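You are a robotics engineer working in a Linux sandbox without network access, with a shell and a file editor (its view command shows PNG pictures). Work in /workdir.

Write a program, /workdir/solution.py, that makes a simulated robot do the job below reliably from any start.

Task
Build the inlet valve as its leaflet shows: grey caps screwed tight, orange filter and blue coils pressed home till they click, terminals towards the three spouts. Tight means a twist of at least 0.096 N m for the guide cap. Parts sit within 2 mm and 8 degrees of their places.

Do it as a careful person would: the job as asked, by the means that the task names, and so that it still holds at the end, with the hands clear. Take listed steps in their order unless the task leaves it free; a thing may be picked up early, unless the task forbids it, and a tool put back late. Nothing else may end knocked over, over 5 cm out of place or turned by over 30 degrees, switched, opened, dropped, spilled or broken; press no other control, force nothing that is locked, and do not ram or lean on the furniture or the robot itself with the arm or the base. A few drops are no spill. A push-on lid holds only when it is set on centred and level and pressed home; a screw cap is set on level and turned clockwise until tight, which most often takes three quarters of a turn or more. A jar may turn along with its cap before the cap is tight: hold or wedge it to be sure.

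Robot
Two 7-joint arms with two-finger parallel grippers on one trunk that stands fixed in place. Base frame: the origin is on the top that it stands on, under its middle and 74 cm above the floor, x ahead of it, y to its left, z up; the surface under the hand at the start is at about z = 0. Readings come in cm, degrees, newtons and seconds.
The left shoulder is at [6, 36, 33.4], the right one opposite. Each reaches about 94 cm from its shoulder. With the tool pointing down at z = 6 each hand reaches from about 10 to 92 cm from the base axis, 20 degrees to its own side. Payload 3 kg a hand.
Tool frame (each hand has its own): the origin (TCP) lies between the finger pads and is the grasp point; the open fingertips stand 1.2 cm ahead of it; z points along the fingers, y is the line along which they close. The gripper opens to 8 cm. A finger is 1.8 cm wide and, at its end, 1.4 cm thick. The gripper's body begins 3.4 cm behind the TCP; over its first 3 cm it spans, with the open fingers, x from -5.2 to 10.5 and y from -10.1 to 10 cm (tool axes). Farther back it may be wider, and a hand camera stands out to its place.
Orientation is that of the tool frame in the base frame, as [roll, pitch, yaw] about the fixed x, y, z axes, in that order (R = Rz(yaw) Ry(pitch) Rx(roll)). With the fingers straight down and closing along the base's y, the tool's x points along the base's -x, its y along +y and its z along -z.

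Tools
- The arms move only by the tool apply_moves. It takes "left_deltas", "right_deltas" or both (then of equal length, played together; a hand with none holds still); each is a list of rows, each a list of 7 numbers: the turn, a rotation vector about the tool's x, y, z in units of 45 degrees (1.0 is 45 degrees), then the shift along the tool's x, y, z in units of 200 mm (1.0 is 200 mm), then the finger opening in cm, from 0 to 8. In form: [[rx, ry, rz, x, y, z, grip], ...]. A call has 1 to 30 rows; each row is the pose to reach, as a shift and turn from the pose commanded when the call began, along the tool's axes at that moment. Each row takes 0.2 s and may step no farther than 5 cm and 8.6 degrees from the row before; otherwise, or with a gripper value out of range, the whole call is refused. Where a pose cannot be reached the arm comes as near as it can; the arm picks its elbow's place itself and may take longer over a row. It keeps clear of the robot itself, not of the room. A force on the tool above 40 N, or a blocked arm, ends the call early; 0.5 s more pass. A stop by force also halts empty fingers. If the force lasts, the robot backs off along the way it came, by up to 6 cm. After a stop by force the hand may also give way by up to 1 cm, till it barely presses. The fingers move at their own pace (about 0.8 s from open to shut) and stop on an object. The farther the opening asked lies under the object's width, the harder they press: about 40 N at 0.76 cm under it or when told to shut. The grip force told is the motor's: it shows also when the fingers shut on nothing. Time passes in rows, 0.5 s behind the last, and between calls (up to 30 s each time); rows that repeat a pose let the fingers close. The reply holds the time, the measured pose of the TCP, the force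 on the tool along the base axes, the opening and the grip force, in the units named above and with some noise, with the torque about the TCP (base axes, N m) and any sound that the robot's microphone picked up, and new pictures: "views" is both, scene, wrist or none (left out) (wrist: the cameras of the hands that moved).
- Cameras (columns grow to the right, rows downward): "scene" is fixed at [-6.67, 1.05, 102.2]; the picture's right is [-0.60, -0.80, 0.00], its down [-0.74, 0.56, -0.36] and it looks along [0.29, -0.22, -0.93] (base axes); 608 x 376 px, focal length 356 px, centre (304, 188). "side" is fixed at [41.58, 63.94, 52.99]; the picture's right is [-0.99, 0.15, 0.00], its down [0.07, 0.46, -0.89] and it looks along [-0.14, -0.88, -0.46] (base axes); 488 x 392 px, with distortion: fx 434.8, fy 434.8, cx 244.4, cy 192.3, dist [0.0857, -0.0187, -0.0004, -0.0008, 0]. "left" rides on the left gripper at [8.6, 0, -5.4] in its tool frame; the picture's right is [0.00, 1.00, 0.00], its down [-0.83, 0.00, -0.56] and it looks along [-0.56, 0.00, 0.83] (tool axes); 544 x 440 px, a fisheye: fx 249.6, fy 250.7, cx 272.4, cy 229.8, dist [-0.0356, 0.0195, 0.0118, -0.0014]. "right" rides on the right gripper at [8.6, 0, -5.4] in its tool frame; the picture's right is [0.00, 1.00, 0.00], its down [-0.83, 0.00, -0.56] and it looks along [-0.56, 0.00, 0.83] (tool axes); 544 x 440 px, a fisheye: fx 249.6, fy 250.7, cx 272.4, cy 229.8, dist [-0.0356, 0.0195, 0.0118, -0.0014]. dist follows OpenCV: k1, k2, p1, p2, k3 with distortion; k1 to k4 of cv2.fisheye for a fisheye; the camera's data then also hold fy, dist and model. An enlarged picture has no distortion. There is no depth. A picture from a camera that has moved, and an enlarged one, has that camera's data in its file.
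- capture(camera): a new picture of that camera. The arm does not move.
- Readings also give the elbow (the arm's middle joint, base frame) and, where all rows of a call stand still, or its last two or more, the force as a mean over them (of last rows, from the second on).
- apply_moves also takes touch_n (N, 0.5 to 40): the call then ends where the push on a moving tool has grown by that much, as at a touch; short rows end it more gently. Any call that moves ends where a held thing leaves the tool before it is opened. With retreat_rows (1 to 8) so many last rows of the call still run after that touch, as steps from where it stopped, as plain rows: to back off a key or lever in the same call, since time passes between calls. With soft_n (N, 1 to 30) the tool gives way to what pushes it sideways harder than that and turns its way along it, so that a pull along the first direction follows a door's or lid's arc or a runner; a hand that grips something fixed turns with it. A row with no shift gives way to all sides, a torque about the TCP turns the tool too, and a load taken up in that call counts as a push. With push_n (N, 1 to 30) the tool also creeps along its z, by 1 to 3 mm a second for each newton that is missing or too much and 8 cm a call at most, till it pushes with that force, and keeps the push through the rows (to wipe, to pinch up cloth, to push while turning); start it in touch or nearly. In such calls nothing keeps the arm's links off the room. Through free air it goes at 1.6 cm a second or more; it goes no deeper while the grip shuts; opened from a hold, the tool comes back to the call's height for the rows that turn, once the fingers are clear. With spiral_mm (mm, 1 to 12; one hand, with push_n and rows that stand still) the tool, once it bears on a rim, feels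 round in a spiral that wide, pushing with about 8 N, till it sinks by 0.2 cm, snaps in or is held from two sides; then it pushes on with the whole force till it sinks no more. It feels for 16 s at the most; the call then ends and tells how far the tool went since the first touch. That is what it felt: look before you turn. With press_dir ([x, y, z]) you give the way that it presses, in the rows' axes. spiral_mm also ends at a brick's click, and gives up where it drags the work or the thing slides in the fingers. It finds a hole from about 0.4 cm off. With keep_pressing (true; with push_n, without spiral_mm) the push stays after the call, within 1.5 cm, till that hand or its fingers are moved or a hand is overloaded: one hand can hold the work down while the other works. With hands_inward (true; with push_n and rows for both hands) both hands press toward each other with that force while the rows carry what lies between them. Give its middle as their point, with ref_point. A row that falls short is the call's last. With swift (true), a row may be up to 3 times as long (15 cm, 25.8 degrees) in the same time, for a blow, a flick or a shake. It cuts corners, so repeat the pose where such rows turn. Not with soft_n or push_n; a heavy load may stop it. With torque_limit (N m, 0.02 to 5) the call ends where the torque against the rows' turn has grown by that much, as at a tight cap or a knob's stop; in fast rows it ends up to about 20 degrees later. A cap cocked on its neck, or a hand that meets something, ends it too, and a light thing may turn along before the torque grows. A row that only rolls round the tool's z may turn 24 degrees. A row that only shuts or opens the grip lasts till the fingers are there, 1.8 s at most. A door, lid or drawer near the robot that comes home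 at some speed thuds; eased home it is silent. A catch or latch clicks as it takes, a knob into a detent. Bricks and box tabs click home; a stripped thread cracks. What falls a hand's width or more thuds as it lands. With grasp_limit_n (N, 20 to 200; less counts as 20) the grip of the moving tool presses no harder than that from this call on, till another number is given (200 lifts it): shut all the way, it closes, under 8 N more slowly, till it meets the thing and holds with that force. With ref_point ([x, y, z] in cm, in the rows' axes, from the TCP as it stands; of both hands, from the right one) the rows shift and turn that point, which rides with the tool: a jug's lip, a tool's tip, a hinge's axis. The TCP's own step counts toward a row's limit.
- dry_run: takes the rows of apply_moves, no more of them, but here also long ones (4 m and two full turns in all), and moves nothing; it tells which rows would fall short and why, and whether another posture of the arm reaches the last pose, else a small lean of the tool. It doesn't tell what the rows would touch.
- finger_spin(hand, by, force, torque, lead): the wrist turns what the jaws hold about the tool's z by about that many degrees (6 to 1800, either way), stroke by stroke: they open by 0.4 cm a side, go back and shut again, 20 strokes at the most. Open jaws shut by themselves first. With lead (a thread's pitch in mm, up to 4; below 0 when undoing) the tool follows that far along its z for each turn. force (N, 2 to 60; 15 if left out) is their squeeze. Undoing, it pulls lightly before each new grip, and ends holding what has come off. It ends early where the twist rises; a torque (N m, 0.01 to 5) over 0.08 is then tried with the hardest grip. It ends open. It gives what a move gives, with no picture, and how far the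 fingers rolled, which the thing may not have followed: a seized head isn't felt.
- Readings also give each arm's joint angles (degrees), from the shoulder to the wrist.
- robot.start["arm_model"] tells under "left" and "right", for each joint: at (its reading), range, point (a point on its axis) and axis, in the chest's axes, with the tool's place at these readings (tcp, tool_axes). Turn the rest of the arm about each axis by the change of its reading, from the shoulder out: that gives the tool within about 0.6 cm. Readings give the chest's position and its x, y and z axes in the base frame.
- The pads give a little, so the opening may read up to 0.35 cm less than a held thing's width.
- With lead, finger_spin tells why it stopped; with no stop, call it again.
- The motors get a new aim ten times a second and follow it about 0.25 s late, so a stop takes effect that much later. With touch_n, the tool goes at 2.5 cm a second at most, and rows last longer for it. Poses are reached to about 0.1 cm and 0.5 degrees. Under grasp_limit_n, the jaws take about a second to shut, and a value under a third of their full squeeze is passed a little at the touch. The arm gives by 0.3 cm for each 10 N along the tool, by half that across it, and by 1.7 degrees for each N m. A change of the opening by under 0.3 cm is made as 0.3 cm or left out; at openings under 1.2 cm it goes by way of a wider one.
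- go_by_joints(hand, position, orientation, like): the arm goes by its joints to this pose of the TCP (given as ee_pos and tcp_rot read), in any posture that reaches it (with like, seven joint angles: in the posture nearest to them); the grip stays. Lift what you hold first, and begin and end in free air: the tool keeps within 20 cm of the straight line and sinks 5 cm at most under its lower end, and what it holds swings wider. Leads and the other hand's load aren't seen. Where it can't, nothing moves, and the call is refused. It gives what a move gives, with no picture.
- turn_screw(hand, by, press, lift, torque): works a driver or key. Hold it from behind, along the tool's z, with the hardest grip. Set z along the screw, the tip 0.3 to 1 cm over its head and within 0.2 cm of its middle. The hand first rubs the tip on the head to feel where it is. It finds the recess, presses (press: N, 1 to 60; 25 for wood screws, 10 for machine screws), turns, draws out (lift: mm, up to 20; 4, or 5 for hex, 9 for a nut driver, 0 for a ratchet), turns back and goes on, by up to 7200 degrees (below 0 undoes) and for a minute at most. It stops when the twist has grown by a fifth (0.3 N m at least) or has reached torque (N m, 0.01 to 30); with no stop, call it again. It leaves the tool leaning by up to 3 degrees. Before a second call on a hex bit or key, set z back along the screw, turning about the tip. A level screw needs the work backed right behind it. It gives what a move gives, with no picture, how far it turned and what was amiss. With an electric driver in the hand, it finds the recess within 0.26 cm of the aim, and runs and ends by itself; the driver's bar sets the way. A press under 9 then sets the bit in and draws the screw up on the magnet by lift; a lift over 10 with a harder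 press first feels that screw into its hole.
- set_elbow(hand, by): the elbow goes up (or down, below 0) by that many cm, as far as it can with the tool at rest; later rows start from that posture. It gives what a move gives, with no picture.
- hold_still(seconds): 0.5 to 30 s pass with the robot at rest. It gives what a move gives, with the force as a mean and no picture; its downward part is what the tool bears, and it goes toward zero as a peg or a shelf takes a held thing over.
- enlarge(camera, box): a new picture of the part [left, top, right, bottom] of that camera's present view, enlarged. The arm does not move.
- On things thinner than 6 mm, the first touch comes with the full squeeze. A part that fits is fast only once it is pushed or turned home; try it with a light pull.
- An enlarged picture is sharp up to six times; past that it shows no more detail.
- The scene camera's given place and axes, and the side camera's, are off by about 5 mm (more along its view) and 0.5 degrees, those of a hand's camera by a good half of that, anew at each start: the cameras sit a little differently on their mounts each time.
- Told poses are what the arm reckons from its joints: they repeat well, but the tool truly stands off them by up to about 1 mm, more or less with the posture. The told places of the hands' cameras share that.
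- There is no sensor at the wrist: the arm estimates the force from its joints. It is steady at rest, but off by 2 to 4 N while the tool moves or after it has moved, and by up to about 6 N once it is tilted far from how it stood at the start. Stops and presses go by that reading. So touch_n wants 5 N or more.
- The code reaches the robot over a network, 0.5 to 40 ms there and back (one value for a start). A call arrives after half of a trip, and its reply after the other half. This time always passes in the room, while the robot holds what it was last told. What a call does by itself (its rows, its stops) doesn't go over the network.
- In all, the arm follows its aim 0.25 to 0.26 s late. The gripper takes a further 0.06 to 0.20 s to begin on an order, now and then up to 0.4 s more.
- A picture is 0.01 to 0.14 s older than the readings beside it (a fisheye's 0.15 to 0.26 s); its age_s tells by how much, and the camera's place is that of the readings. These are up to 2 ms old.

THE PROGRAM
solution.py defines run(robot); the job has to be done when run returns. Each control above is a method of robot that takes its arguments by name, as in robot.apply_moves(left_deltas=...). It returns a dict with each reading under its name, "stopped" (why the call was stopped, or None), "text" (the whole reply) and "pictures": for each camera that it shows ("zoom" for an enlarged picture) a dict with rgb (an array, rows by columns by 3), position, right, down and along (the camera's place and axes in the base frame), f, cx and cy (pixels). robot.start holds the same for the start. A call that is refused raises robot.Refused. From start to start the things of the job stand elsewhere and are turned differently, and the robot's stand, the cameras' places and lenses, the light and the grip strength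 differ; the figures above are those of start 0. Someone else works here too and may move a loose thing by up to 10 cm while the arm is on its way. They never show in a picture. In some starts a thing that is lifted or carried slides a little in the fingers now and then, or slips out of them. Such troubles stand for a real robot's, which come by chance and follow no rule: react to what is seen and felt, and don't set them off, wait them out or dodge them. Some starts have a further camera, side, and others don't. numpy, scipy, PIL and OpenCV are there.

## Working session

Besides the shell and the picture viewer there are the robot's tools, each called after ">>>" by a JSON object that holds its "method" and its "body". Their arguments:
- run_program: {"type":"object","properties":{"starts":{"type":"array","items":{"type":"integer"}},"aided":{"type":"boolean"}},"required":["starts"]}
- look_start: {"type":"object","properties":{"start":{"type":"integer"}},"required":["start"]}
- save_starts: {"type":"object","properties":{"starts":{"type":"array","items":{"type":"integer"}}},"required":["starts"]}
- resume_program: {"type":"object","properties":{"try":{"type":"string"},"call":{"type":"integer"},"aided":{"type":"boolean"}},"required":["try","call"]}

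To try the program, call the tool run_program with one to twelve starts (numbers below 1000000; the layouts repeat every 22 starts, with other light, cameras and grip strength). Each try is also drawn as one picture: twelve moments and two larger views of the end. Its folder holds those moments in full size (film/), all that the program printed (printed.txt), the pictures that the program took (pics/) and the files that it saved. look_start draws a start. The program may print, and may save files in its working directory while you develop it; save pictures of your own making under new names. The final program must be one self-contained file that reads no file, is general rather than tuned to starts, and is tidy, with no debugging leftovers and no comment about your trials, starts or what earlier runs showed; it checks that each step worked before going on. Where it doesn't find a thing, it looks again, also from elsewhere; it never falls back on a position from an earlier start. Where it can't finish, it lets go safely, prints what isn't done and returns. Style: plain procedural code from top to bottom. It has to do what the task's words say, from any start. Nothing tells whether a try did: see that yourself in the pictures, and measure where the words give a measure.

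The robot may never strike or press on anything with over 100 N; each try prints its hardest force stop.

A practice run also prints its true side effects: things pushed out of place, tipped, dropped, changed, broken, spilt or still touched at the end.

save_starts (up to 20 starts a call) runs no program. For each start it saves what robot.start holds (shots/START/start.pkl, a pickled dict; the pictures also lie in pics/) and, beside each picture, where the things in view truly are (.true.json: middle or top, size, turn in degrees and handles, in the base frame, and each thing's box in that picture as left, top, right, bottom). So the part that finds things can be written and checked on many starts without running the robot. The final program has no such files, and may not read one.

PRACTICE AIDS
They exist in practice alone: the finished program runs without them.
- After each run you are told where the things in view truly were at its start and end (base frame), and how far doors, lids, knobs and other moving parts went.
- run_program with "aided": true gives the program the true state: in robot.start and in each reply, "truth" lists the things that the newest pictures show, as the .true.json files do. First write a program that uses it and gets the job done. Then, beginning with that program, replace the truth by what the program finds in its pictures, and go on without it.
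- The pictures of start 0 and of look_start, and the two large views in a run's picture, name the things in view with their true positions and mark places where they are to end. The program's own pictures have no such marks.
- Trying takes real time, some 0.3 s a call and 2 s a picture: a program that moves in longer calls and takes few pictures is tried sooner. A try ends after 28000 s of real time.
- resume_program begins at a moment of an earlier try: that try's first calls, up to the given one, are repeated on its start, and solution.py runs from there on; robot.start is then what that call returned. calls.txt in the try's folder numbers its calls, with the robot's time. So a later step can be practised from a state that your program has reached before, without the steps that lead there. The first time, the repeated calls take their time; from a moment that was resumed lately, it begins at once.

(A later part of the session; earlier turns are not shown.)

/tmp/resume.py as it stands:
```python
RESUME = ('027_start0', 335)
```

```bash
cd /workdir && ls -la . src dev && wc -l src/*.py && cat mk.sh rs.sh ev.sh lg.sh
```

```text
.:
total 244
drwxr-xr-x  9 agent agent  4096 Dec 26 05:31 .
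drwxr-xr-x 22 root  root   4096 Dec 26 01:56 ..
-rw-r--r--  1 agent agent   774 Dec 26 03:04 c1.py
drwxr-xr-x  2 agent agent  4096 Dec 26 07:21 dev
-rw-r--r--  1 agent agent  1433 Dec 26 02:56 e.py
-rwxr-xr-x  1 agent agent   248 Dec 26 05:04 ev.sh
-rw-r--r--  1 agent agent  3082 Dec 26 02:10 kin.py
-rwxr-xr-x  1 agent agent   339 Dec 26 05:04 lg.sh
-rw-r--r--  1 agent agent   988 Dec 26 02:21 m1.py
-rw-r--r--  1 agent agent  1225 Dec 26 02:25 m2.py
-rw-r--r--  1 agent agent  3264 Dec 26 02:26 m3.py
-rw-r--r--  1 agent agent  1044 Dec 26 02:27 m4.py
-rw-r--r--  1 agent agent   839 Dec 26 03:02 m5.py
-rw-r--r--  1 agent agent  4687 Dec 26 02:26 meas.py
-rwxr-xr-x  1 agent agent   202 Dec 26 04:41 mk.sh
-rw-r--r--  1 agent agent   800 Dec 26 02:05 mont.py
drwxr-xr-x  2 agent agent  4096 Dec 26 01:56 pics
-rwxr-xr-x  1 agent agent   177 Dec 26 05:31 rs.sh
drwxr-xr-x 54 agent agent  4096 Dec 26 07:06 runs
drwxr-xr-x 42 agent agent  4096 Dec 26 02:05 shots
-rw-r--r--  1 agent agent   219 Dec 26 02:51 show.sh
-rw-r--r--  1 agent agent 88570 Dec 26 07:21 solution.py
-rw-r--r--  1 agent agent  1385 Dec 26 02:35 sph.py
drwxr-xr-x  2 agent agent  4096 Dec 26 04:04 src
drwxr-xr-x  3 agent agent  4096 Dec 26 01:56 start0
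-rw-r--r--  1 agent agent   279 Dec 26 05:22 t1.py
-rw-r--r--  1 agent agent   910 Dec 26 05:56 t2.py
-rw-r--r--  1 agent agent  2426 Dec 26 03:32 t3.py
-rw-r--r--  1 agent agent   750 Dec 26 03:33 t4.py
-rw-r--r--  1 agent agent   555 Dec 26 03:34 t5.py
-rw-r--r--  1 agent agent  1562 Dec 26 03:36 t6.py
-rw-r--r--  1 agent agent   937 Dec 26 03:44 t7.py
-rw-r--r--  1 agent agent  1571 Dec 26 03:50 t8.py
-rw-r--r--  1 agent agent  3395 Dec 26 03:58 t9.py
-rw-r--r--  1 agent agent  1249 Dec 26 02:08 tools.py
drwxr-xr-x  2 agent agent  4096 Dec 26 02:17 v
-rw-r--r--  1 agent agent  6152 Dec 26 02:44 xlib.py

dev:
total 91880
drwxr-xr-x 2 agent agent    4096 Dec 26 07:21 .
drwxr-xr-x 9 agent agent    4096 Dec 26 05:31 ..
-rw-r--r-- 1 agent agent    4026 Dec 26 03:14 collect.py
-rw-r--r-- 1 agent agent    1346 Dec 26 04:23 diag.py
-rw-r--r-- 1 agent agent     273 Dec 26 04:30 ed.py
-rw-r--r-- 1 agent agent    1807 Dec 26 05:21 fl.py
-rw-r--r-- 1 agent agent    7202 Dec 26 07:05 harness.py
-rw-r--r-- 1 agent agent   11016 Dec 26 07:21 layouts.pkl
-rw-r--r-- 1 agent agent    2812 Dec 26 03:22 legs.py
-rw-r--r-- 1 agent agent    1783 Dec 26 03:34 lib.py
-rw-r--r-- 1 agent agent     981 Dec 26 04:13 maps.py
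-rw-r--r-- 1 agent agent    3677 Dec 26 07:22 mock.py
-rw-r--r-- 1 agent agent    1236 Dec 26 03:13 mock0.py
-rw-r--r-- 1 agent agent    8512 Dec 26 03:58 mounts.pkl
-rw-r--r-- 1 agent agent    8340 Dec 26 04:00 mounts2.pkl
-rw-r--r-- 1 agent agent     979 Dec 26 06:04 slides.py
-rw-r--r-- 1 agent agent    1549 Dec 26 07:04 st.py
-rw-r--r-- 1 agent agent 5870367 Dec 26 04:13 stock0.pkl
-rw-r--r-- 1 agent agent 5870367 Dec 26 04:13 stock1.pkl
-rw-r--r-- 1 agent agent 5870299 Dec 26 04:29 stock10.pkl
-rw-r--r-- 1 agent agent 5870333 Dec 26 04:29 stock11.pkl
-rw-r--r-- 1 agent agent 5870333 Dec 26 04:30 stock12.pkl
-rw-r--r-- 1 agent agent 5870333 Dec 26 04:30 stock13.pkl
-rw-r--r-- 1 agent agent 5870333 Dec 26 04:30 stock14.pkl
-rw-r--r-- 1 agent agent 5870333 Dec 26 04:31 stock15.pkl
-rw-r--r-- 1 agent agent 5870333 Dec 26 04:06 stock2.pkl
-rw-r--r-- 1 agent agent 5870333 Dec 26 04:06 stock3.pkl
-rw-r--r-- 1 agent agent 5870333 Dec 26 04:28 stock4.pkl
-rw-r--r-- 1 agent agent 5870333 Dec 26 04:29 stock5.pkl
-rw-r--r-- 1 agent agent 5870333 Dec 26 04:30 stock6.pkl
-rw-r--r-- 1 agent agent 5870333 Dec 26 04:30 stock7.pkl
-rw-r--r-- 1 agent agent 5870333 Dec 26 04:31 stock8.pkl
-rw-r--r-- 1 agent agent 5870333 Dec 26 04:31 stock9.pkl
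-rw-r--r-- 1 agent agent    1483 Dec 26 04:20 why.py
-rw-r--r-- 1 agent agent     572 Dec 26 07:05 x1.py

src:
total 104
drwxr-xr-x 2 agent agent  4096 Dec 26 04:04 .
drwxr-xr-x 9 agent agent  4096 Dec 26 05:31 ..
-rw-r--r-- 1 agent agent 15101 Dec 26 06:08 a_geometry.py
-rw-r--r-- 1 agent agent 15250 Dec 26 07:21 b_motion.py
-rw-r--r-- 1 agent agent  2255 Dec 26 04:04 c_camera.py
-rw-r--r-- 1 agent agent 14292 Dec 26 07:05 d_vision.py
-rw-r--r-- 1 agent agent  8282 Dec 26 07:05 e_survey.py
-rw-r--r-- 1 agent agent 12315 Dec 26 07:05 f_plan.py
-rw-r--r-- 1 agent agent 13873 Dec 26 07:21 g_work.py
  327 src/a_geometry.py
  337 src/b_motion.py
   57 src/c_camera.py
  254 src/d_vision.py
  168 src/e_survey.py
  234 src/f_plan.py
  362 src/g_work.py
 1739 total
#!/bin/sh
cd /workdir; cat src/*.py "$@" > solution.py; python -m pyflakes solution.py 2>/dev/null | grep -v "redefinition" | head; python -c "import ast;ast.parse(open('/workdir/solution.py').read())"
#!/bin/sh
# rs.sh folder call : solution.py that resumes with the saved state
echo "RESUME = ('$1', $2)" > /tmp/resume.py; /workdir/mk.sh /workdir/dev/harness.py /tmp/resume.py
#!/bin/sh
# ev.sh run start : events only
grep -E "^(TAKE|PUT|INSERT|!!|BUILDER|END| LEFT| fit\[[0-9]+\] (look|seen|sits|chec))|REFUSED|Traceback|Error" /workdir/runs/$1_start$2/log.txt | sed -E 's/ +/ /g; s/\[ /[/g; s/ \]/]/g' | cut -c1-${3:-200}
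#!/bin/sh
# lg.sh run start from to : log lines between call numbers, without the survey's searches
awk -v a=$3 -v b=$4 '{ if (match($0, /^  #[0-9]+/)) n = substr($0, 4, RLENGTH - 3) + 0; if (n >= a && n <= b && $0 !~ /^ search find/) print }' /workdir/runs/$1_start$2/log.txt | sed -E 's/ +/ /g; s/\[ /[/g; s/ \]/]/g' | cut -c1-${5:-230}
```

```bash
cd /workdir && cat src/a_geometry.py src/b_motion.py
```

```text
"""Builds the inlet valve: filter, diaphragms, plungers, guide caps, coils.

Lengths are in cm and angles in degrees. A pose is a 4 x 4 matrix in the base frame. A thing is a
dict with its kind and its pose; its own frame has the origin in the middle of its underside and z
along its axis. The program maps the bench with the hand cameras, finds each part, stands it up
where that is needed, carries it to the valve, feels it into place and looks at the result.
"""
import heapq
from functools import lru_cache
from itertools import islice, product

import cv2
import numpy as np
from numpy.linalg import inv, norm
from scipy import ndimage
from scipy.sparse.csgraph import dijkstra
from scipy.spatial.distance import cdist
from scipy.spatial.transform import Rotation

# ---------------------------------------------------------------- the robot

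HANDS = ("left", "right")
SHOULDER = {"left": np.array([6.0, 36.0, 33.4]), "right": np.array([6.0, -36.0, 33.4])}
MIRROR = {"left": -1.0, "right": 1.0}
LIMITS = np.array([[-164, 164], [-99, 99], [-164, 164], [6, 174], [-164, 164], [-33, 179], [-209, 119]], float)
LINK_OFFSET = (0, 0, 0, 8.25, -8.25, 0, 8.8)
LINK_LENGTH = (0, 0, 31.6, 0, 38.4, 0, 0)
LINK_TWIST = (0, -1, 1, 1, -1, 1, 1)
TOOL_LENGTH = 20.7
CAMERA = np.array([8.6, 0.0, -5.4])  # in the tool frame
CAMERA_SLANT = 34.3  # of its view to the fingers
PARKED = np.array([0.0, -25.0, 0.0, 100.0, 0.0, 90.0, 0.0])

# Balls that cover an arm: link, centre in the link's frame, radius. The hand's come last.
ARM_BALLS = [
    (0, 0, -7, 0, 6), (0, 0, -3, 0, 6), (0, 0, 0, -11, 6), (0, 0, 0, -17, 6),
    (1, 0, 0, 3, 6), (1, 0, 0, 7, 6), (1, 0, -11, 0, 6), (1, 0, -17, 0, 6),
    (2, 0, 0, -5, 6), (2, 0, 0, -10, 6), (2, 8.25, 6, 0, 6), (2, 8.25, 2, 0, 6),
    (3, 0, 0, 2, 6), (3, 0, 0, 6, 6), (3, -8.25, 10, 0, 6), (3, -7, 5.5, 0, 6),
    (4, 0, 0, -22, 6), (4, 0, 5, -18, 5), (4, 0, 8, -13, 4), (4, 0, 9, -7, 4), (4, 0, 4.5, 0, 5.5),
    (4, 0, 8, 0, 5), (5, 0, 0, -0.5, 5.2), (5, 8.8, 3.5, 0, 4.8), (5, 8.8, -1.5, 0, 4.8),
    (6, 0, 0, -13.5, 4.7), (6, 0, 5.5, -12.5, 3.2), (6, 0, -5.5, -12.5, 3.2)]
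HAND_BALLS = [(6, 0, y, z, 3.1) for y in (-7.5, -3.75, 0, 3.75, 7.5) for z in (-5.7, -8.2)] + [
    (6, -3.2, 0, -7.5, 2.8), (6, 8.8, 0, -5.8, 2.2), (6, 5, 0, -8.5, 1.5),
    (6, 0, -4.5, -1, 2.4), (6, 0, 4.5, -1, 2.4), (6, 0, 0, 1.1, 2.3)]
BALLS = np.array(ARM_BALLS + HAND_BALLS, float)
BALL_LINK = BALLS[:, 0].astype(int)
OF_HAND = np.arange(len(BALLS)) >= len(ARM_BALLS)
BALL_PAIRS = np.nonzero((BALL_LINK[None] - BALL_LINK[:, None] >= 4)
                        | (OF_HAND[None] & (np.arange(len(BALLS)) < 19)[:, None]))

# ---------------------------------------------------------------- shapes

# A solid is an upright prism: centre x, y, half sides x, y, corner radius, bore radius, foot, top, colour.
# A ROUGH one only stands for the room that something takes up: its edges are not looked for.
PLAIN, GREY, DARK, LIGHT, ORANGE, BLUE, WOOD, BENCH, ROUGH = range(9)


def drum(radius, foot, top, colour=PLAIN, bore=0.0, x=0.0, y=0.0):
    return x, y, 0, 0, radius, bore, foot, top, colour


def block(xs, ys, zs, colour=PLAIN, corner=0.0, bore=0.0):
    return (np.mean(xs), np.mean(ys), np.ptp(xs) / 2 - corner, np.ptp(ys) / 2 - corner, corner, bore,
            min(zs), max(zs), colour)


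SEATS = (5.2, 0.0, -5.2)
INLET = 5.6
SHAPES = {kind: np.array(solids, float) for kind, solids in {
    "filter": [drum(0.95, 0, 1.3), drum(1.2, 1.3, 1.5, ORANGE),
               block((-0.75, 0.75), (-0.2, 0.2), (1.5, 2.8), ORANGE)],
    "diaphragm": [drum(1.2, 0, 0.3, DARK), drum(0.6, 0.3, 1.3, LIGHT, bore=0.42)],
    "plunger": [drum(0.35, 0, 2.6), drum(0.235, 2.6, 3.2)],
    "cap": [drum(1.79, 0, 0.95, GREY, bore=1.5), drum(1.79, 0.95, 1.2, GREY), drum(1.1, 1.2, 1.8, GREY),
            drum(0.575, 1.8, 4.65, GREY)],
    "coil": [block((-0.75, 0.75), (-1.62, 1.62), (0, 2.8), LIGHT, bore=0.6),
             block((-1.4, 1.4), (-1.5, 1.5), (0.12, 2.68), BLUE, corner=0.3, bore=0.6),
             block((1.4, 1.9), (-1.1, 1.1), (1.2, 2.37), BLUE),
             block((1.9, 2.8), (0.23, 0.87), (1.76, 1.84)), block((1.9, 2.8), (-0.87, -0.23), (1.76, 1.84))],
    "rack": [block((-6, 6), (-1.6, 1.6), (0, 1.0), WOOD)],
    "valve": [block((-5.1, 7.93), (-10.82, 10.82), (0, 1.02), LIGHT),
              block((-0.72, 0.72), (-8, 8), (1, 2.51)), block((0, INLET - 1.1), (-0.72, 0.72), (1, 2.51)),
              drum(1.33, 1, 4.34, bore=1.0, x=INLET)]
    + [block((-1, 1), (8 * side, 10.6 * side), (1, 2.9), ROUGH) for side in (-1, 1)]
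    + [solid for y in SEATS for solid in (
        drum(1.7, 1, 2.9, y=y), drum(1.43, 2.9, 3.58, bore=1.23, y=y), drum(0.36, 3.12, 3.13, DARK, y=y),
        block((-4.3, -1.5), (y - 0.55, y + 0.55), (1.3, 2.5), ROUGH))],
    "stand": [block((-11, 7.5), (-4.5, 4.5), (0, 12), corner=2)]
    + [solid for y in (-36, 36) for solid in (
        drum(7.4, 0, 4, x=6, y=y), drum(6.6, 4, 14, x=6, y=y),
        block((-10, 5), (y - 9.8, y + 9.8), (0, 3), corner=1),
        block((-9, 5), (y - 7.5, y + 7.5), (3, 12), corner=3))],
}.items()}
STAND_MARGINS = np.array([0.0] + [3.0] * 8)  # that the robot keeps from the solids of its stand
CAMERA_POLE = np.array([[0.0, 0.0, 10.0], [-20.0, 0.0, 85.0]])


def hand_solids(opening):
    """The gripper in its tool frame; the two fingertips come first."""
    half = opening / 2
    fingers = [block((-x, x), (side * (half + inner), side * (half + outer)), zs)
               for x, inner, outer, zs in ((0.88, 0, 1.45, (-0.55, 1.2)), (0.95, 0.75, 2.05, (-1.4, -0.55)),
                                           (1.05, 0.75, 2.65, (-3.4, -1.4))) for side in (-1, 1)]
    return np.array(fingers + [block((-2.6, 2.6), (-10.2, 10.2), (-10.3, -3.4), corner=1),
                               block((-5.2, -2.6), (-2.5, 2.5), (-10, -4.6)),
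                               block((6.8, 10.6), (-1.5, 1.5), (-7.8, -3.8)),
                               block((2.6, 6.8), (-0.6, 0.6), (-10.3, -6))])


# ---------------------------------------------------------------- what is known at present

X, Y, Z = np.eye(3)
robot = None
now = {}  # the latest readings
asked = {}  # the opening asked of each hand
refused = {hand: [] for hand in HANDS}  # postures that the robot would not go to or on from
heard = []  # the sounds that the microphone has picked up
held = {}  # the part that a hand holds, with its pose in the tool frame
lenses = {}  # a first picture of each hand's camera, for its data
mount = {}  # how far each hand's camera sits off its told place
bench_tint = {}  # the colour of the bench in each hand's camera
things = []  # the valve, the rack and the parts that lie about or are fitted
bench = {}  # the map: the walls, and whatever else stands on the bench
usable = []  # the hands whose cameras are calibrated; the first one builds the valve


class Trouble(Exception):
    """A step that did not work out and may be tried again."""


# ---------------------------------------------------------------- geometry

def dot(a, b):
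    return (a * b).sum(-1)


def unit(v):
    return v / (norm(v, axis=-1, keepdims=True) + 1e-12)


def angle_between(a, b):
    return np.degrees(np.arccos(np.clip(dot(unit(a), unit(b)), -1, 1)))


def pose(place=(0, 0, 0), axes=np.eye(3)):
    result = np.eye(4)
    result[:3, :3], result[:3, 3] = axes, place
    return result


def turn(axis, degrees):
    return pose(axes=Rotation.from_rotvec(axis * degrees, degrees=True).as_matrix())


def spin_of(change):
    return Rotation.from_matrix(change[:3, :3]).as_rotvec(degrees=True)


def carry(frame, points):
    return np.asarray(points) @ frame[:3, :3].T + frame[:3, 3]


def raised(frame, height):
    return pose(height * Z) @ frame


def pointing_down(yaw, lean=0.0):
    """The tool's attitude with its camera towards yaw; a lean above zero lowers the camera."""
    return turn(Z, yaw) @ turn(X, 180) @ turn(Y, -lean)


def distances(solids, points):
    """The signed distance of each point to each solid."""
    off = points[..., None, :2] - solids[:, :2]
    out = np.abs(off) - solids[:, 2:4]
    ox, oy = out[..., 0], out[..., 1]
    side = np.hypot(np.maximum(ox, 0), np.maximum(oy, 0)) + np.minimum(np.maximum(ox, oy), 0) - solids[:, 4]
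    side = np.where(solids[:, 5] > 0, np.maximum(side, solids[:, 5] - np.hypot(off[..., 0], off[..., 1])), side)
    up = np.maximum(solids[:, 6] - points[..., None, 2], points[..., None, 2] - solids[:, 7])
    return np.hypot(np.maximum(side, 0), np.maximum(up, 0)) + np.minimum(np.maximum(side, up), 0)


def edges_of(solids, spacing):
    """Points along the edges of solids, each with the edge's direction."""
    rows = []
    for x, y, hx, hy, radius, bore, foot, top, _ in solids:
        rim = []
        for r, ax, ay in ((radius, hx, hy), (bore, 0, 0)):
            count = 4 * int(np.ceil(np.pi * r / 2 / spacing))
            for a in (np.arange(count) + 0.5) * 2 * np.pi / max(count, 1):
                c, s = np.cos(a), np.sin(a)
                rim.append((r * c + ax * np.sign(c), r * s + ay * np.sign(s), -s, c))
        for side in (-1, 1):
            rim += [(t, side * (hy + radius), 1, 0) for t in spread(-hx, hx, spacing)]
            rim += [(side * (hx + radius), t, 0, 1) for t in spread(-hy, hy, spacing)]
        rows += [(x + u, y + v, z, du, dv, 0) for u, v, du, dv in rim for z in (foot, top)]
        if radius == 0:
            rows += [(x + u, y + v, z, 0, 0, 1) for u in (-hx, hx) for v in (-hy, hy)
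                     for z in spread(foot, top, spacing)]
    return np.array(rows)


def spread(low, high, spacing):
    count = int(np.ceil((high - low) / spacing))
    return low + (np.arange(count) + 0.5) * (high - low) / max(count, 1)


def corners_of(solids):
    return np.array([(x + u * (hx + 0.7 * r), y + v * (hy + 0.7 * r), z) for x, y, hx, hy, r, _, foot, top, _ in solids
                     for u in (-1, 1) for v in (-1, 1) for z in (foot, top)])


HULLS = {kind: np.vstack([edges_of(solids, 0.5)[:, :3], corners_of(solids)]) for kind, solids in SHAPES.items()}
MIDDLES = {kind: (hull.min(0) + hull.max(0)) / 2 for kind, hull in HULLS.items()}
HALVES = {kind: np.ptp(hull, axis=0) / 2 for kind, hull in HULLS.items()}
RADII = {kind: norm(hull - MIDDLES[kind], axis=1).max() for kind, hull in HULLS.items()}


def middle(thing):
    return carry(thing["pose"], MIDDLES[thing["kind"]])


def resting(kind, attitude, place, floor=0.0):
    """The pose of a part in this attitude that touches the floor, its middle over place."""
    centre = carry(attitude, MIDDLES[kind])
    return pose((place[0] - centre[0], place[1] - centre[1], floor - carry(attitude, HULLS[kind])[:, 2].min())) @ attitude


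def tilt_of(thing):
    return angle_between(thing["pose"][:3, 2], Z)


# ---------------------------------------------------------------- kinematics

LINKS = np.array([pose(offset * X) @ turn(X, 90 * twist) @ pose(length * Z)
                  for offset, twist, length in zip(LINK_OFFSET, LINK_TWIST, LINK_LENGTH)])


def joint_signs(hand):
    m = MIRROR[hand]
    return np.array([m, 1, m, -1, m, -1, m])


def link_frames(hand, joints):
    """Axes and origins of the seven links for each posture; the last is the tool's."""
    angles = np.radians(np.atleast_2d(joints) * joint_signs(hand) + [0, 0, 0, 0, 0, 180, 180])
    turns = np.zeros((len(angles), 7, 4, 4)) + np.eye(4)
    turns[..., 0, 0] = turns[..., 1, 1] = np.cos(angles)
    turns[..., 1, 0], turns[..., 0, 1] = np.sin(angles), -np.sin(angles)
    frames = LINKS @ turns
    for j in range(1, 7):
        frames[:, j] = frames[:, j - 1] @ frames[:, j]
    frames[:, 6, :, 3] += TOOL_LENGTH * frames[:, 6, :, 2]
    return frames[..., :3, :3], frames[..., :3, 3] + SHOULDER[hand]


def tool_at(hand, joints):
    axes, origins = link_frames(hand, joints)
    return pose(origins[0, 6], axes[0, 6])


def postures(hand, goal):
    """The postures that reach a pose, for all settings of the last joint in steps."""
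    last = np.tile(np.arange(LIMITS[6, 0] + 2, LIMITS[6, 1], 5.0), 4)
    wrist_side = np.repeat([1, 1, -1, -1], len(last) // 4)
    shoulder_side = np.repeat([1, -1, 1, -1], len(last) // 4)
    t7 = np.radians(MIRROR[hand] * last + 180)[:, None]
    x6, y6 = np.cos(t7) * goal[:3, 0] - np.sin(t7) * goal[:3, 1], -goal[:3, 2]
    span = goal[:3, 3] + TOOL_LENGTH * y6 - LINK_OFFSET[6] * x6 - SHOULDER[hand]
    length = norm(span, axis=1)
    upper, fore = np.hypot(LINK_LENGTH[2], LINK_OFFSET[3]), np.hypot(LINK_LENGTH[4], LINK_OFFSET[3])
    upper_bend, fore_bend = np.arctan2(LINK_OFFSET[3], LINK_LENGTH[2]), np.arctan2(LINK_OFFSET[3], LINK_LENGTH[4])
    with np.errstate(invalid="ignore"):
        t4 = np.arccos((upper ** 2 + fore ** 2 - length ** 2) / (2 * upper * fore)) - np.pi - upper_bend - fore_bend
        beta = np.arccos((fore ** 2 + length ** 2 - upper ** 2) / (2 * fore * length)) + fore_bend
        dx, dy = dot(span, x6), dot(span, y6)
        t6 = np.pi / 2 - np.arctan2(dy, dx) - wrist_side * np.arccos(length * np.cos(beta) / np.hypot(dx, dy))
    s6, c6, s4, c4 = (f(t)[:, None] for t in (t6, t4) for f in (np.sin, np.cos))
    z5, x5 = s6 * x6 + c6 * y6, c6 * x6 - s6 * y6
    x4 = -unit(span - dot(span, z5)[:, None] * z5)
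    z4 = np.cross(x4, z5)
    z3, x3 = s4 * x4 + c4 * z5, c4 * x4 - s4 * z5
    angles = np.stack([np.arctan2(shoulder_side * z3[:, 1], shoulder_side * z3[:, 0]),
                       shoulder_side * np.arccos(np.clip(z3[:, 2], -1, 1)),
                       np.arctan2(-shoulder_side * z4[:, 2], -shoulder_side * x3[:, 2]), t4,
                       np.arctan2(-dot(x5, z4), dot(x5, x4)), t6 - np.pi, t7[:, 0]], 1)
    joints = (np.degrees(angles) * joint_signs(hand) + 180) % 360 - 180
    joints[:, 6] = last
    return joints[leeway(joints) > 0]


def leeway(joints):
    """How far the tightest joint is from the end of its range."""
    return np.minimum(joints - LIMITS[:, 0], LIMITS[:, 1] - joints).min(-1)


def jacobians(hand, axes, origins):
    """How the tool moves for each joint; a radian of its turn counts as 20 cm."""
    spins = axes[..., 2] * joint_signs(hand)[:, None]
    return np.concatenate([np.cross(spins, origins[:, 6:] - origins), 20 * spins], -1)


def follow(hand, joints, goal):
    """Where postures end when the tool goes straight to a pose nearby, and how far each falls short."""
    for _ in range(4):
        axes, origins = link_frames(hand, joints)
        spin = np.cross(axes[:, 6].transpose(0, 2, 1), goal[:3, :3].T).sum(1) / 2
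        short = np.hstack([goal[:3, 3] - origins[:, 6], 20 * spin])
        rates = jacobians(hand, axes, origins)
        step = rates @ np.linalg.solve(rates.transpose(0, 2, 1) @ rates + 0.5 * np.eye(6), short[..., None])
        joints = joints + np.degrees(np.clip(step[..., 0], -0.3, 0.3))
    return joints, norm(short, axis=1)


def tool(hand):
    return pose(now[hand + "_ee_pos"], Rotation.from_euler("xyz", now[hand + "_tcp_rot"], degrees=True).as_matrix())


def joints_of(hand):
    return np.array(now[hand + "_joint angles"], float)
< truncated lines 322-335 >
...en two steps
HOVERS = (HOVER, 12.0)  # the lower one is for where the wrist can't bend enough


def free_space(points):
    """How far points are from the walls and from the foreign things on the bench."""
    cells = np.moveaxis(points - MAP_CORNER, -1, 0)
    mapped = ndimage.map_coordinates(bench["distance"], cells, order=1, mode="nearest")
    return np.minimum(mapped, np.minimum(points[..., 1] - bench["side wall"], bench["far wall"] - points[..., 0]))


def balls_at(hand, joints):
    axes, origins = link_frames(hand, joints)
    return origins[:, BALL_LINK] + np.einsum("nkij,kj->nki", axes[:, BALL_LINK], BALLS[:, 1:4])


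def arm_gaps(hand, joints, other_joints, swinging):
    """For each posture: how near the arm comes to the room and to the robot, and how near the hand to the room.

    A swing by the joints has to keep farther from the robot than a glide.
    """
    centres, radii = balls_at(hand, joints), BALLS[:, 4]
    first, second = BALL_PAIRS
    own = norm(centres[:, first] - centres[:, second], axis=-1) - radii[first] - radii[second]
    partner = cdist(centres.reshape(-1, 3), balls_at(other(hand), other_joints)[0]) - radii
    pole = CAMERA_POLE[1] - CAMERA_POLE[0]
    along = np.clip(dot(centres - CAMERA_POLE[0], pole) / dot(pole, pole), 0, 1)
    fixed = np.minimum(partner.min(-1).reshape(centres.shape[:2]) - (6 if swinging else 0.8),
                       norm(centres - CAMERA_POLE[0] - along[..., None] * pole, axis=-1) - 5.5) - radii
    drums = [drum(RADII[thing["kind"]], 0, top_of(thing), PLAIN, 0, *middle(thing)[:2]) for thing in things]
    room = np.minimum(free_space(centres) - 1.0 * ~OF_HAND, centres[..., 2])
    low = (centres[..., 2] < 24) & (BALL_LINK >= 2)
    margins = np.append(STAND_MARGINS * (1.6 if swinging else 0.9), np.zeros(len(drums)))
    room[low] = np.minimum(room[low], (distances(np.vstack([SHAPES["stand"]] + drums), centres[low]) - margins).min(-1))
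    room = room - radii
    gaps = [own.min(1) - (2 if swinging else 0), fixed.min(1), room[:, (BALL_LINK >= 2) & ~OF_HAND].min(1)]
    gaps += [np.abs((np.atleast_2d(joints) - posture) / (4, 4, 4, 4, 4, 4, 20)).max(1) - 2 for posture in refused[hand]]
    return np.min(gaps, 0), room[:, OF_HAND].min(1)


def top_of(thing):
    return (HULLS[thing["kind"]] @ thing["pose"][2, :3]).max() + thing["pose"][2, 3]


@lru_cache(maxsize=None)
def hand_model(opening):
    """The gripper's solids, its body with a margin, and points on their edges."""
    solids = hand_solids(opening)
    solids[6:, 2:4] += 0.25
    solids[6:, 6:8] += (-0.25, 0.25)
    return solids, np.vstack([edges_of(solids[:6], 0.6)[:, :3], corners_of(solids), edges_of(solids[6:], 1.2)[:, :3]])


def gap_between(solids, points, frame, thing):
    """How near a body, given by solids and points in its own frame, comes to a thing; 2 cm at the most."""
    kind = thing["kind"]
    change = inv(thing["pose"]) @ frame
    local = carry(change, points)
    near = local[(np.abs(local - MIDDLES[kind]) < HALVES[kind] + 2).all(1)]
    back = carry(inv(change), HULLS[kind])
    back = back[((back > points.min(0) - 2) & (back < points.max(0) + 2)).all(1)]
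    return min(distances(SHAPES[kind], near).min(initial=2), distances(solids, back).min(initial=2))


def hand_gap(frame, opening, obstacles):
    """How near the gripper comes to the room and to these things on its way down to a pose."""
    solids, points = hand_model(round(opening, 1))
    placed = carry(frame, points)
    if placed[:, 2].min() < 0.1:
        return -1.0
    gap = min(free_space(placed).min() - 0.3, (distances(SHAPES["stand"], placed) - STAND_MARGINS).min() - 0.5)
    for thing in obstacles:
        if gap > 0 and norm(middle(thing) - frame[:3, 3]) < RADII[thing["kind"]] + 15:
            gap = min([gap] + [gap_between(solids, points, raised(frame, up), thing) for up in (0, 1)])
    return gap


# ---------------------------------------------------------------- planning the arm's way

def steps_between(start, goal, shift, degrees):
    """Poses along the straight way, each within a shift and a turn of the one before."""
    move, spin = goal[:3, 3] - start[:3, 3], spin_of(inv(start) @ goal)
    count = int(max(1, np.ceil(norm(move) / shift), np.ceil(norm(spin) / degrees)))
    return [pose(move * k / count) @ start @ turn(spin, k / count) for k in range(1, count + 1)]


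def glided(hand, joints, start, goal):
    """Where postures end after a glide from one pose to another, and which of them get there."""
    good = np.ones(len(joints), bool)
    for frame in steps_between(start, goal, 8, 25):
        joints, short = follow(hand, joints, frame)
        good &= (short < 0.05) & (leeway(joints) > 1.5)
    return joints, good


def reach(hand, way):
    """The cost and the posture in which to begin a pass along straight lines through these poses.

    The hand's own room at poses down among the things is left to a closer check.
    """
    joints = postures(hand, way[0])
    joints = joints[leeway(joints) > 3]
    passed = [joints[::1 + len(joints) // 30]]
    for start, goal in zip(way, way[1:]):
        joints, good = glided(hand, passed[-1], start, goal)
        passed = [joints[good] for joints in passed + [joints]]
    if not len(passed[0]):
        return np.inf, None
    passed = np.array(passed)
    arm, own = np.moveaxis([arm_gaps(hand, joints, PARKED, swinging=k == 0) for k, joints in enumerate(passed)], 1, 0)
    agility = np.linalg.svd(jacobians(hand, *link_frames(hand, passed.reshape(-1, 7))), compute_uv=False)[:, -1]
    cost = (np.abs(passed[0] - joints_of(hand)).max(1) / 120 + np.maximum(0, 5 - arm.min(0)) ** 2 / 5
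            + np.maximum(0, 15 - leeway(passed).min(0)) ** 2 / 60
            + np.maximum(0, 7 - agility.reshape(len(passed), -1).min(0)) ** 2 / 5)
    cost[(arm.min(0) < 0.6) | (own[[frame[2, 3] > 8.5 for frame in way]].min(0) < 0.6)] = np.inf
    return cost.min(), passed[0, cost.argmin()]


def change_cost(hand):
    """The cost of having to park the other arm first."""
    return 1.5 if np.abs(joints_of(other(hand)) - PARKED).max() > 8 else 0.0


def cheapest(acts, *checks):
    """The act that costs about the least. Each check adds its cost, and is made only where it may matter."""
    queue = sorted((act["cost"] + change_cost(act["hand"]), 0, number * 0.618 % 1, number) for number, act in enumerate(acts))
    best, worth_trying = None, np.inf
    while queue and queue[0][0] < worth_trying:
        cost, passed, order, number = heapq.heappop(queue)
        more = checks[passed](acts[number])
        acts[number]["cost"] += more
        worth_trying -= 0.05 if passed else 0
        if passed + 1 < len(checks):
            heapq.heappush(queue, (cost + more - 0.5, passed + 1, order, number))
        elif cost + more < np.inf and (best is None or cost + more < best[0]):
            best = cost + more, acts[number]
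            worth_trying = min(worth_trying, cost + more - 0.5)


def add_way(act, ways):
    """Gives an act the best of these ways, each with its cost, and the posture to begin it in."""
    least = np.inf
    if (leeway(postures(act["hand"], ways[0][1][-1])) > 1.5).any():
        for cost, way in sorted(ways, key=lambda choice: choice[0]):
            more, posture = reach(act["hand"], way) if cost + 2 < least else (np.inf, None)
            if cost + more < least:
                least = cost + more
                act.update(way=way, posture=posture)
    return least


def add_descent(act):
    """Plans the way down to a goal on the bench; near a shoulder the hand may have to glide in from outside."""
    goal = act["goal"]
    outward = min(((goal[:3, 3] - shoulder) * (1, 1, 0) for shoulder in SHOULDER.values()), key=norm)
    ways = [((HOVER - height) / 3, [raised(goal, height - goal[2, 3]), goal]) for height in (*HOVERS, 9)]
    if norm(outward) < 30:
        ways += [(cost + 1.5, [pose(9 * unit(outward)) @ way[0], *way]) for cost, way in ways]
    return add_way(act, ways)


def add_sighting(act):
    """Plans the way down to a goal on the valve, by a pose from which the camera sees the target steeply."""
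    goal, ways = act["goal"], []
    for height in HOVERS:
        over = raised(goal, height - goal[2, 3])
        sight = act["target"] - carry(over, CAMERA)
        for slant in np.radians([6, 18, 31]):
            ray = goal[:3, :3] @ (-np.sin(slant), 0, np.cos(slant))
            way = [pose(sight - ray * sight[2] / ray[2]) @ over, over, goal] + act.get("after", [])
            ways.append((2 * slant + (HOVER - height) / 4, way))
    return add_way(act, ways)


def joint_line(start, goal):
    return np.linspace(start, goal, int(np.abs(goal - start).max() / 3) + 2)


def route(hand, goal, margin):
    """Postures through which the arm can swing from where it is to the goal posture, or None."""
    ends, resting_arm = np.array([joints_of(hand), goal]), joints_of(other(hand))
    end_gaps = np.minimum(*arm_gaps(hand, ends, resting_arm, swinging=True))

    def clear(joints):
        away = np.abs(joints[:, None] - ends).max(-1)
        wanted = np.minimum(margin, (end_gaps - 0.3 + 0.05 * away).min(1))
        gaps = np.minimum(*arm_gaps(hand, joints, resting_arm, swinging=True))
        return (gaps >= wanted) & ((leeway(joints) > 3) | (away.min(1) < 9))

    if clear(joint_line(*ends)).all():
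        return [goal]
    stops = [PARKED[None], (PARKED + ends) / 2]
    for joints in ends[:, None]:
        for _ in range(5):
            joints = follow(hand, joints, raised(tool_at(hand, joints), 7))[0]
            stops.append(joints)
    stops = np.vstack(stops)
    chance = np.random.default_rng()
    for scatter in (20, 45):
        share = chance.random((200, 1))
        mixed = share * chance.choice(stops, 200) + (1 - share) * chance.choice(stops, 200)
        stops = np.vstack([stops, np.clip(mixed + chance.normal(0, scatter, mixed.shape), *(LIMITS + (8, -8)).T)])
    stops = np.vstack([ends, stops[clear(stops)]])
    cost = np.abs(stops[:, None] - stops).max(-1) + norm(stops[:, None] - stops, axis=-1) / 2 + 30
    checked = set()
    for _ in range(1500):
        towards = dijkstra(cost, indices=1, return_predecessors=True)[1]
        if towards[0] < 0:
            break
        path = [0]
        while path[-1] != 1:
            path.append(towards[path[-1]])
        for leg in zip(path, path[1:]):
            if leg not in checked and not clear(joint_line(*stops[list(leg)])).all():
                cost[leg] = cost[leg[::-1]] = 0
                break
            checked.add(leg)
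        else:
            return list(stops[path[1:]])
    return None


def short_legs(hand, start, goal):
    """Splits a swing into legs on which the tool neither strays far from the straight line nor sinks."""
    places = link_frames(hand, joint_line(start, goal))[1][:, 6]
    stray = norm(places - np.linspace(places[0], places[-1], len(places)), axis=1).max()
    if stray < 15 and places[:, 2].min() > min(places[0, 2], places[-1, 2]) - 3:
        return [goal]
    half = (start + goal) / 2
    return short_legs(hand, start, half) + short_legs(hand, half, goal)


# ---------------------------------------------------------------- moving

def command(name, **arguments):
    try:
        reply = getattr(robot, name)(**arguments)
    except robot.Refused as refusal:
        raise Trouble(f"{name} was refused: {refusal}")
    now.update(reply, settled=name in ("hold_still", "capture", "enlarge"))
    heard.extend(line for line in reply["text"].splitlines() if line.startswith("heard"))
    return reply


def rows_for(hand, frames):
    changes = [inv(tool(hand)) @ frame for frame in frames]
    return {hand + "_deltas": [[*map(float, spin_of(change) / 45), *map(float, change[:3, 3] / 20), float(asked[hand])]
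                               for change in changes]}


def glide(hand, goal, pace=3.0, **options):
    """Takes the tool straight to a pose, pace cm a row."""
    pace = max(pace, norm(goal[:3, 3] - tool(hand)[:3, 3]) / 29)
    reply = command("apply_moves", **rows_for(hand, steps_between(tool(hand), goal, pace, 8)), **options)
    if not reply["stopped"] and norm(goal[:3, 3] - tool(hand)[:3, 3]) > 0.8:
        refused[hand].extend([joints_of(hand), follow(hand, joints_of(hand)[None], goal)[0][0]])
        raise Trouble(f"the {hand} hand does not get to where it should")
    return reply


def move(hand, goal, **options):
    """A glide that is to meet nothing."""
    if glide(hand, goal, **options)["stopped"]:
        raise Trouble(f"the {hand} hand was {now['stopped']}")


def lower(hand, goal):
    """A glide down among the things, which ends at a light touch."""
    move(hand, goal, pace=1.0, touch_n=8)


def stand(hand, rows, **options):
    """Rows that keep the pose, for the fingers or for a push."""
    return command("apply_moves", **rows_for(hand, [tool(hand)] * rows), **options)


def set_opening(hand, opening, **options):
    asked[hand] = opening
    return stand(hand, 1, **options)


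def rise(hand, height):
    if tool(hand)[2, 3] < height - 0.5:
        move(hand, raised(tool(hand), height - tool(hand)[2, 3]))


def go_by_joints(hand, joints):
    frame = tool_at(hand, joints)
    angles = Rotation.from_matrix(frame[:3, :3]).as_euler("xyz", degrees=True)
    return command("go_by_joints", hand=hand, position=frame[:3, 3].tolist(), orientation=angles.tolist(),
                   like=joints.tolist())


def swing_leg(hand, start, stop):
    """Goes from one posture to the next, by halves or by a glide if need be; tells whether it kept to the plan."""
    try:
        stopped = go_by_joints(hand, stop)["stopped"]
    except Trouble:
        if np.abs(stop - start).max() > 15:
            return swing_leg(hand, start, (start + stop) / 2) and swing_leg(hand, (start + stop) / 2, stop)
        stopped = glide(hand, tool_at(hand, stop))["stopped"]
    if stopped:
        refused[hand].append(joints_of(hand))
        go_by_joints(hand, start)
        raise Trouble(f"the {hand} arm was {stopped}")
    return norm(balls_at(hand, stop) - balls_at(hand, joints_of(hand)), axis=-1).max() < 8


def swing(hand, goal):
    """Takes the arm to a posture by its joints."""
    for _ in range(4):
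        if np.abs(joints_of(hand) - goal).max() < 1:
            return
        stops = route(hand, goal, 2.5) or route(hand, goal, 1.2) or route(hand, goal, 0.5)
        if stops is None:
            break
        stops = [end for leg in zip([joints_of(hand)] + stops, stops) for end in short_legs(hand, *leg)]
        if all(swing_leg(hand, *leg) for leg in zip([joints_of(hand)] + stops, stops)):
            return
    if goal is not PARKED:
        refused[hand].append(goal)
    raise Trouble(f"the {hand} arm finds no way to the posture planned")


def travel(hand, goal):
    """Parks the other arm and takes this one to a posture."""
    if change_cost(hand):
        swing(other(hand), PARKED)
    swing(hand, goal)
```

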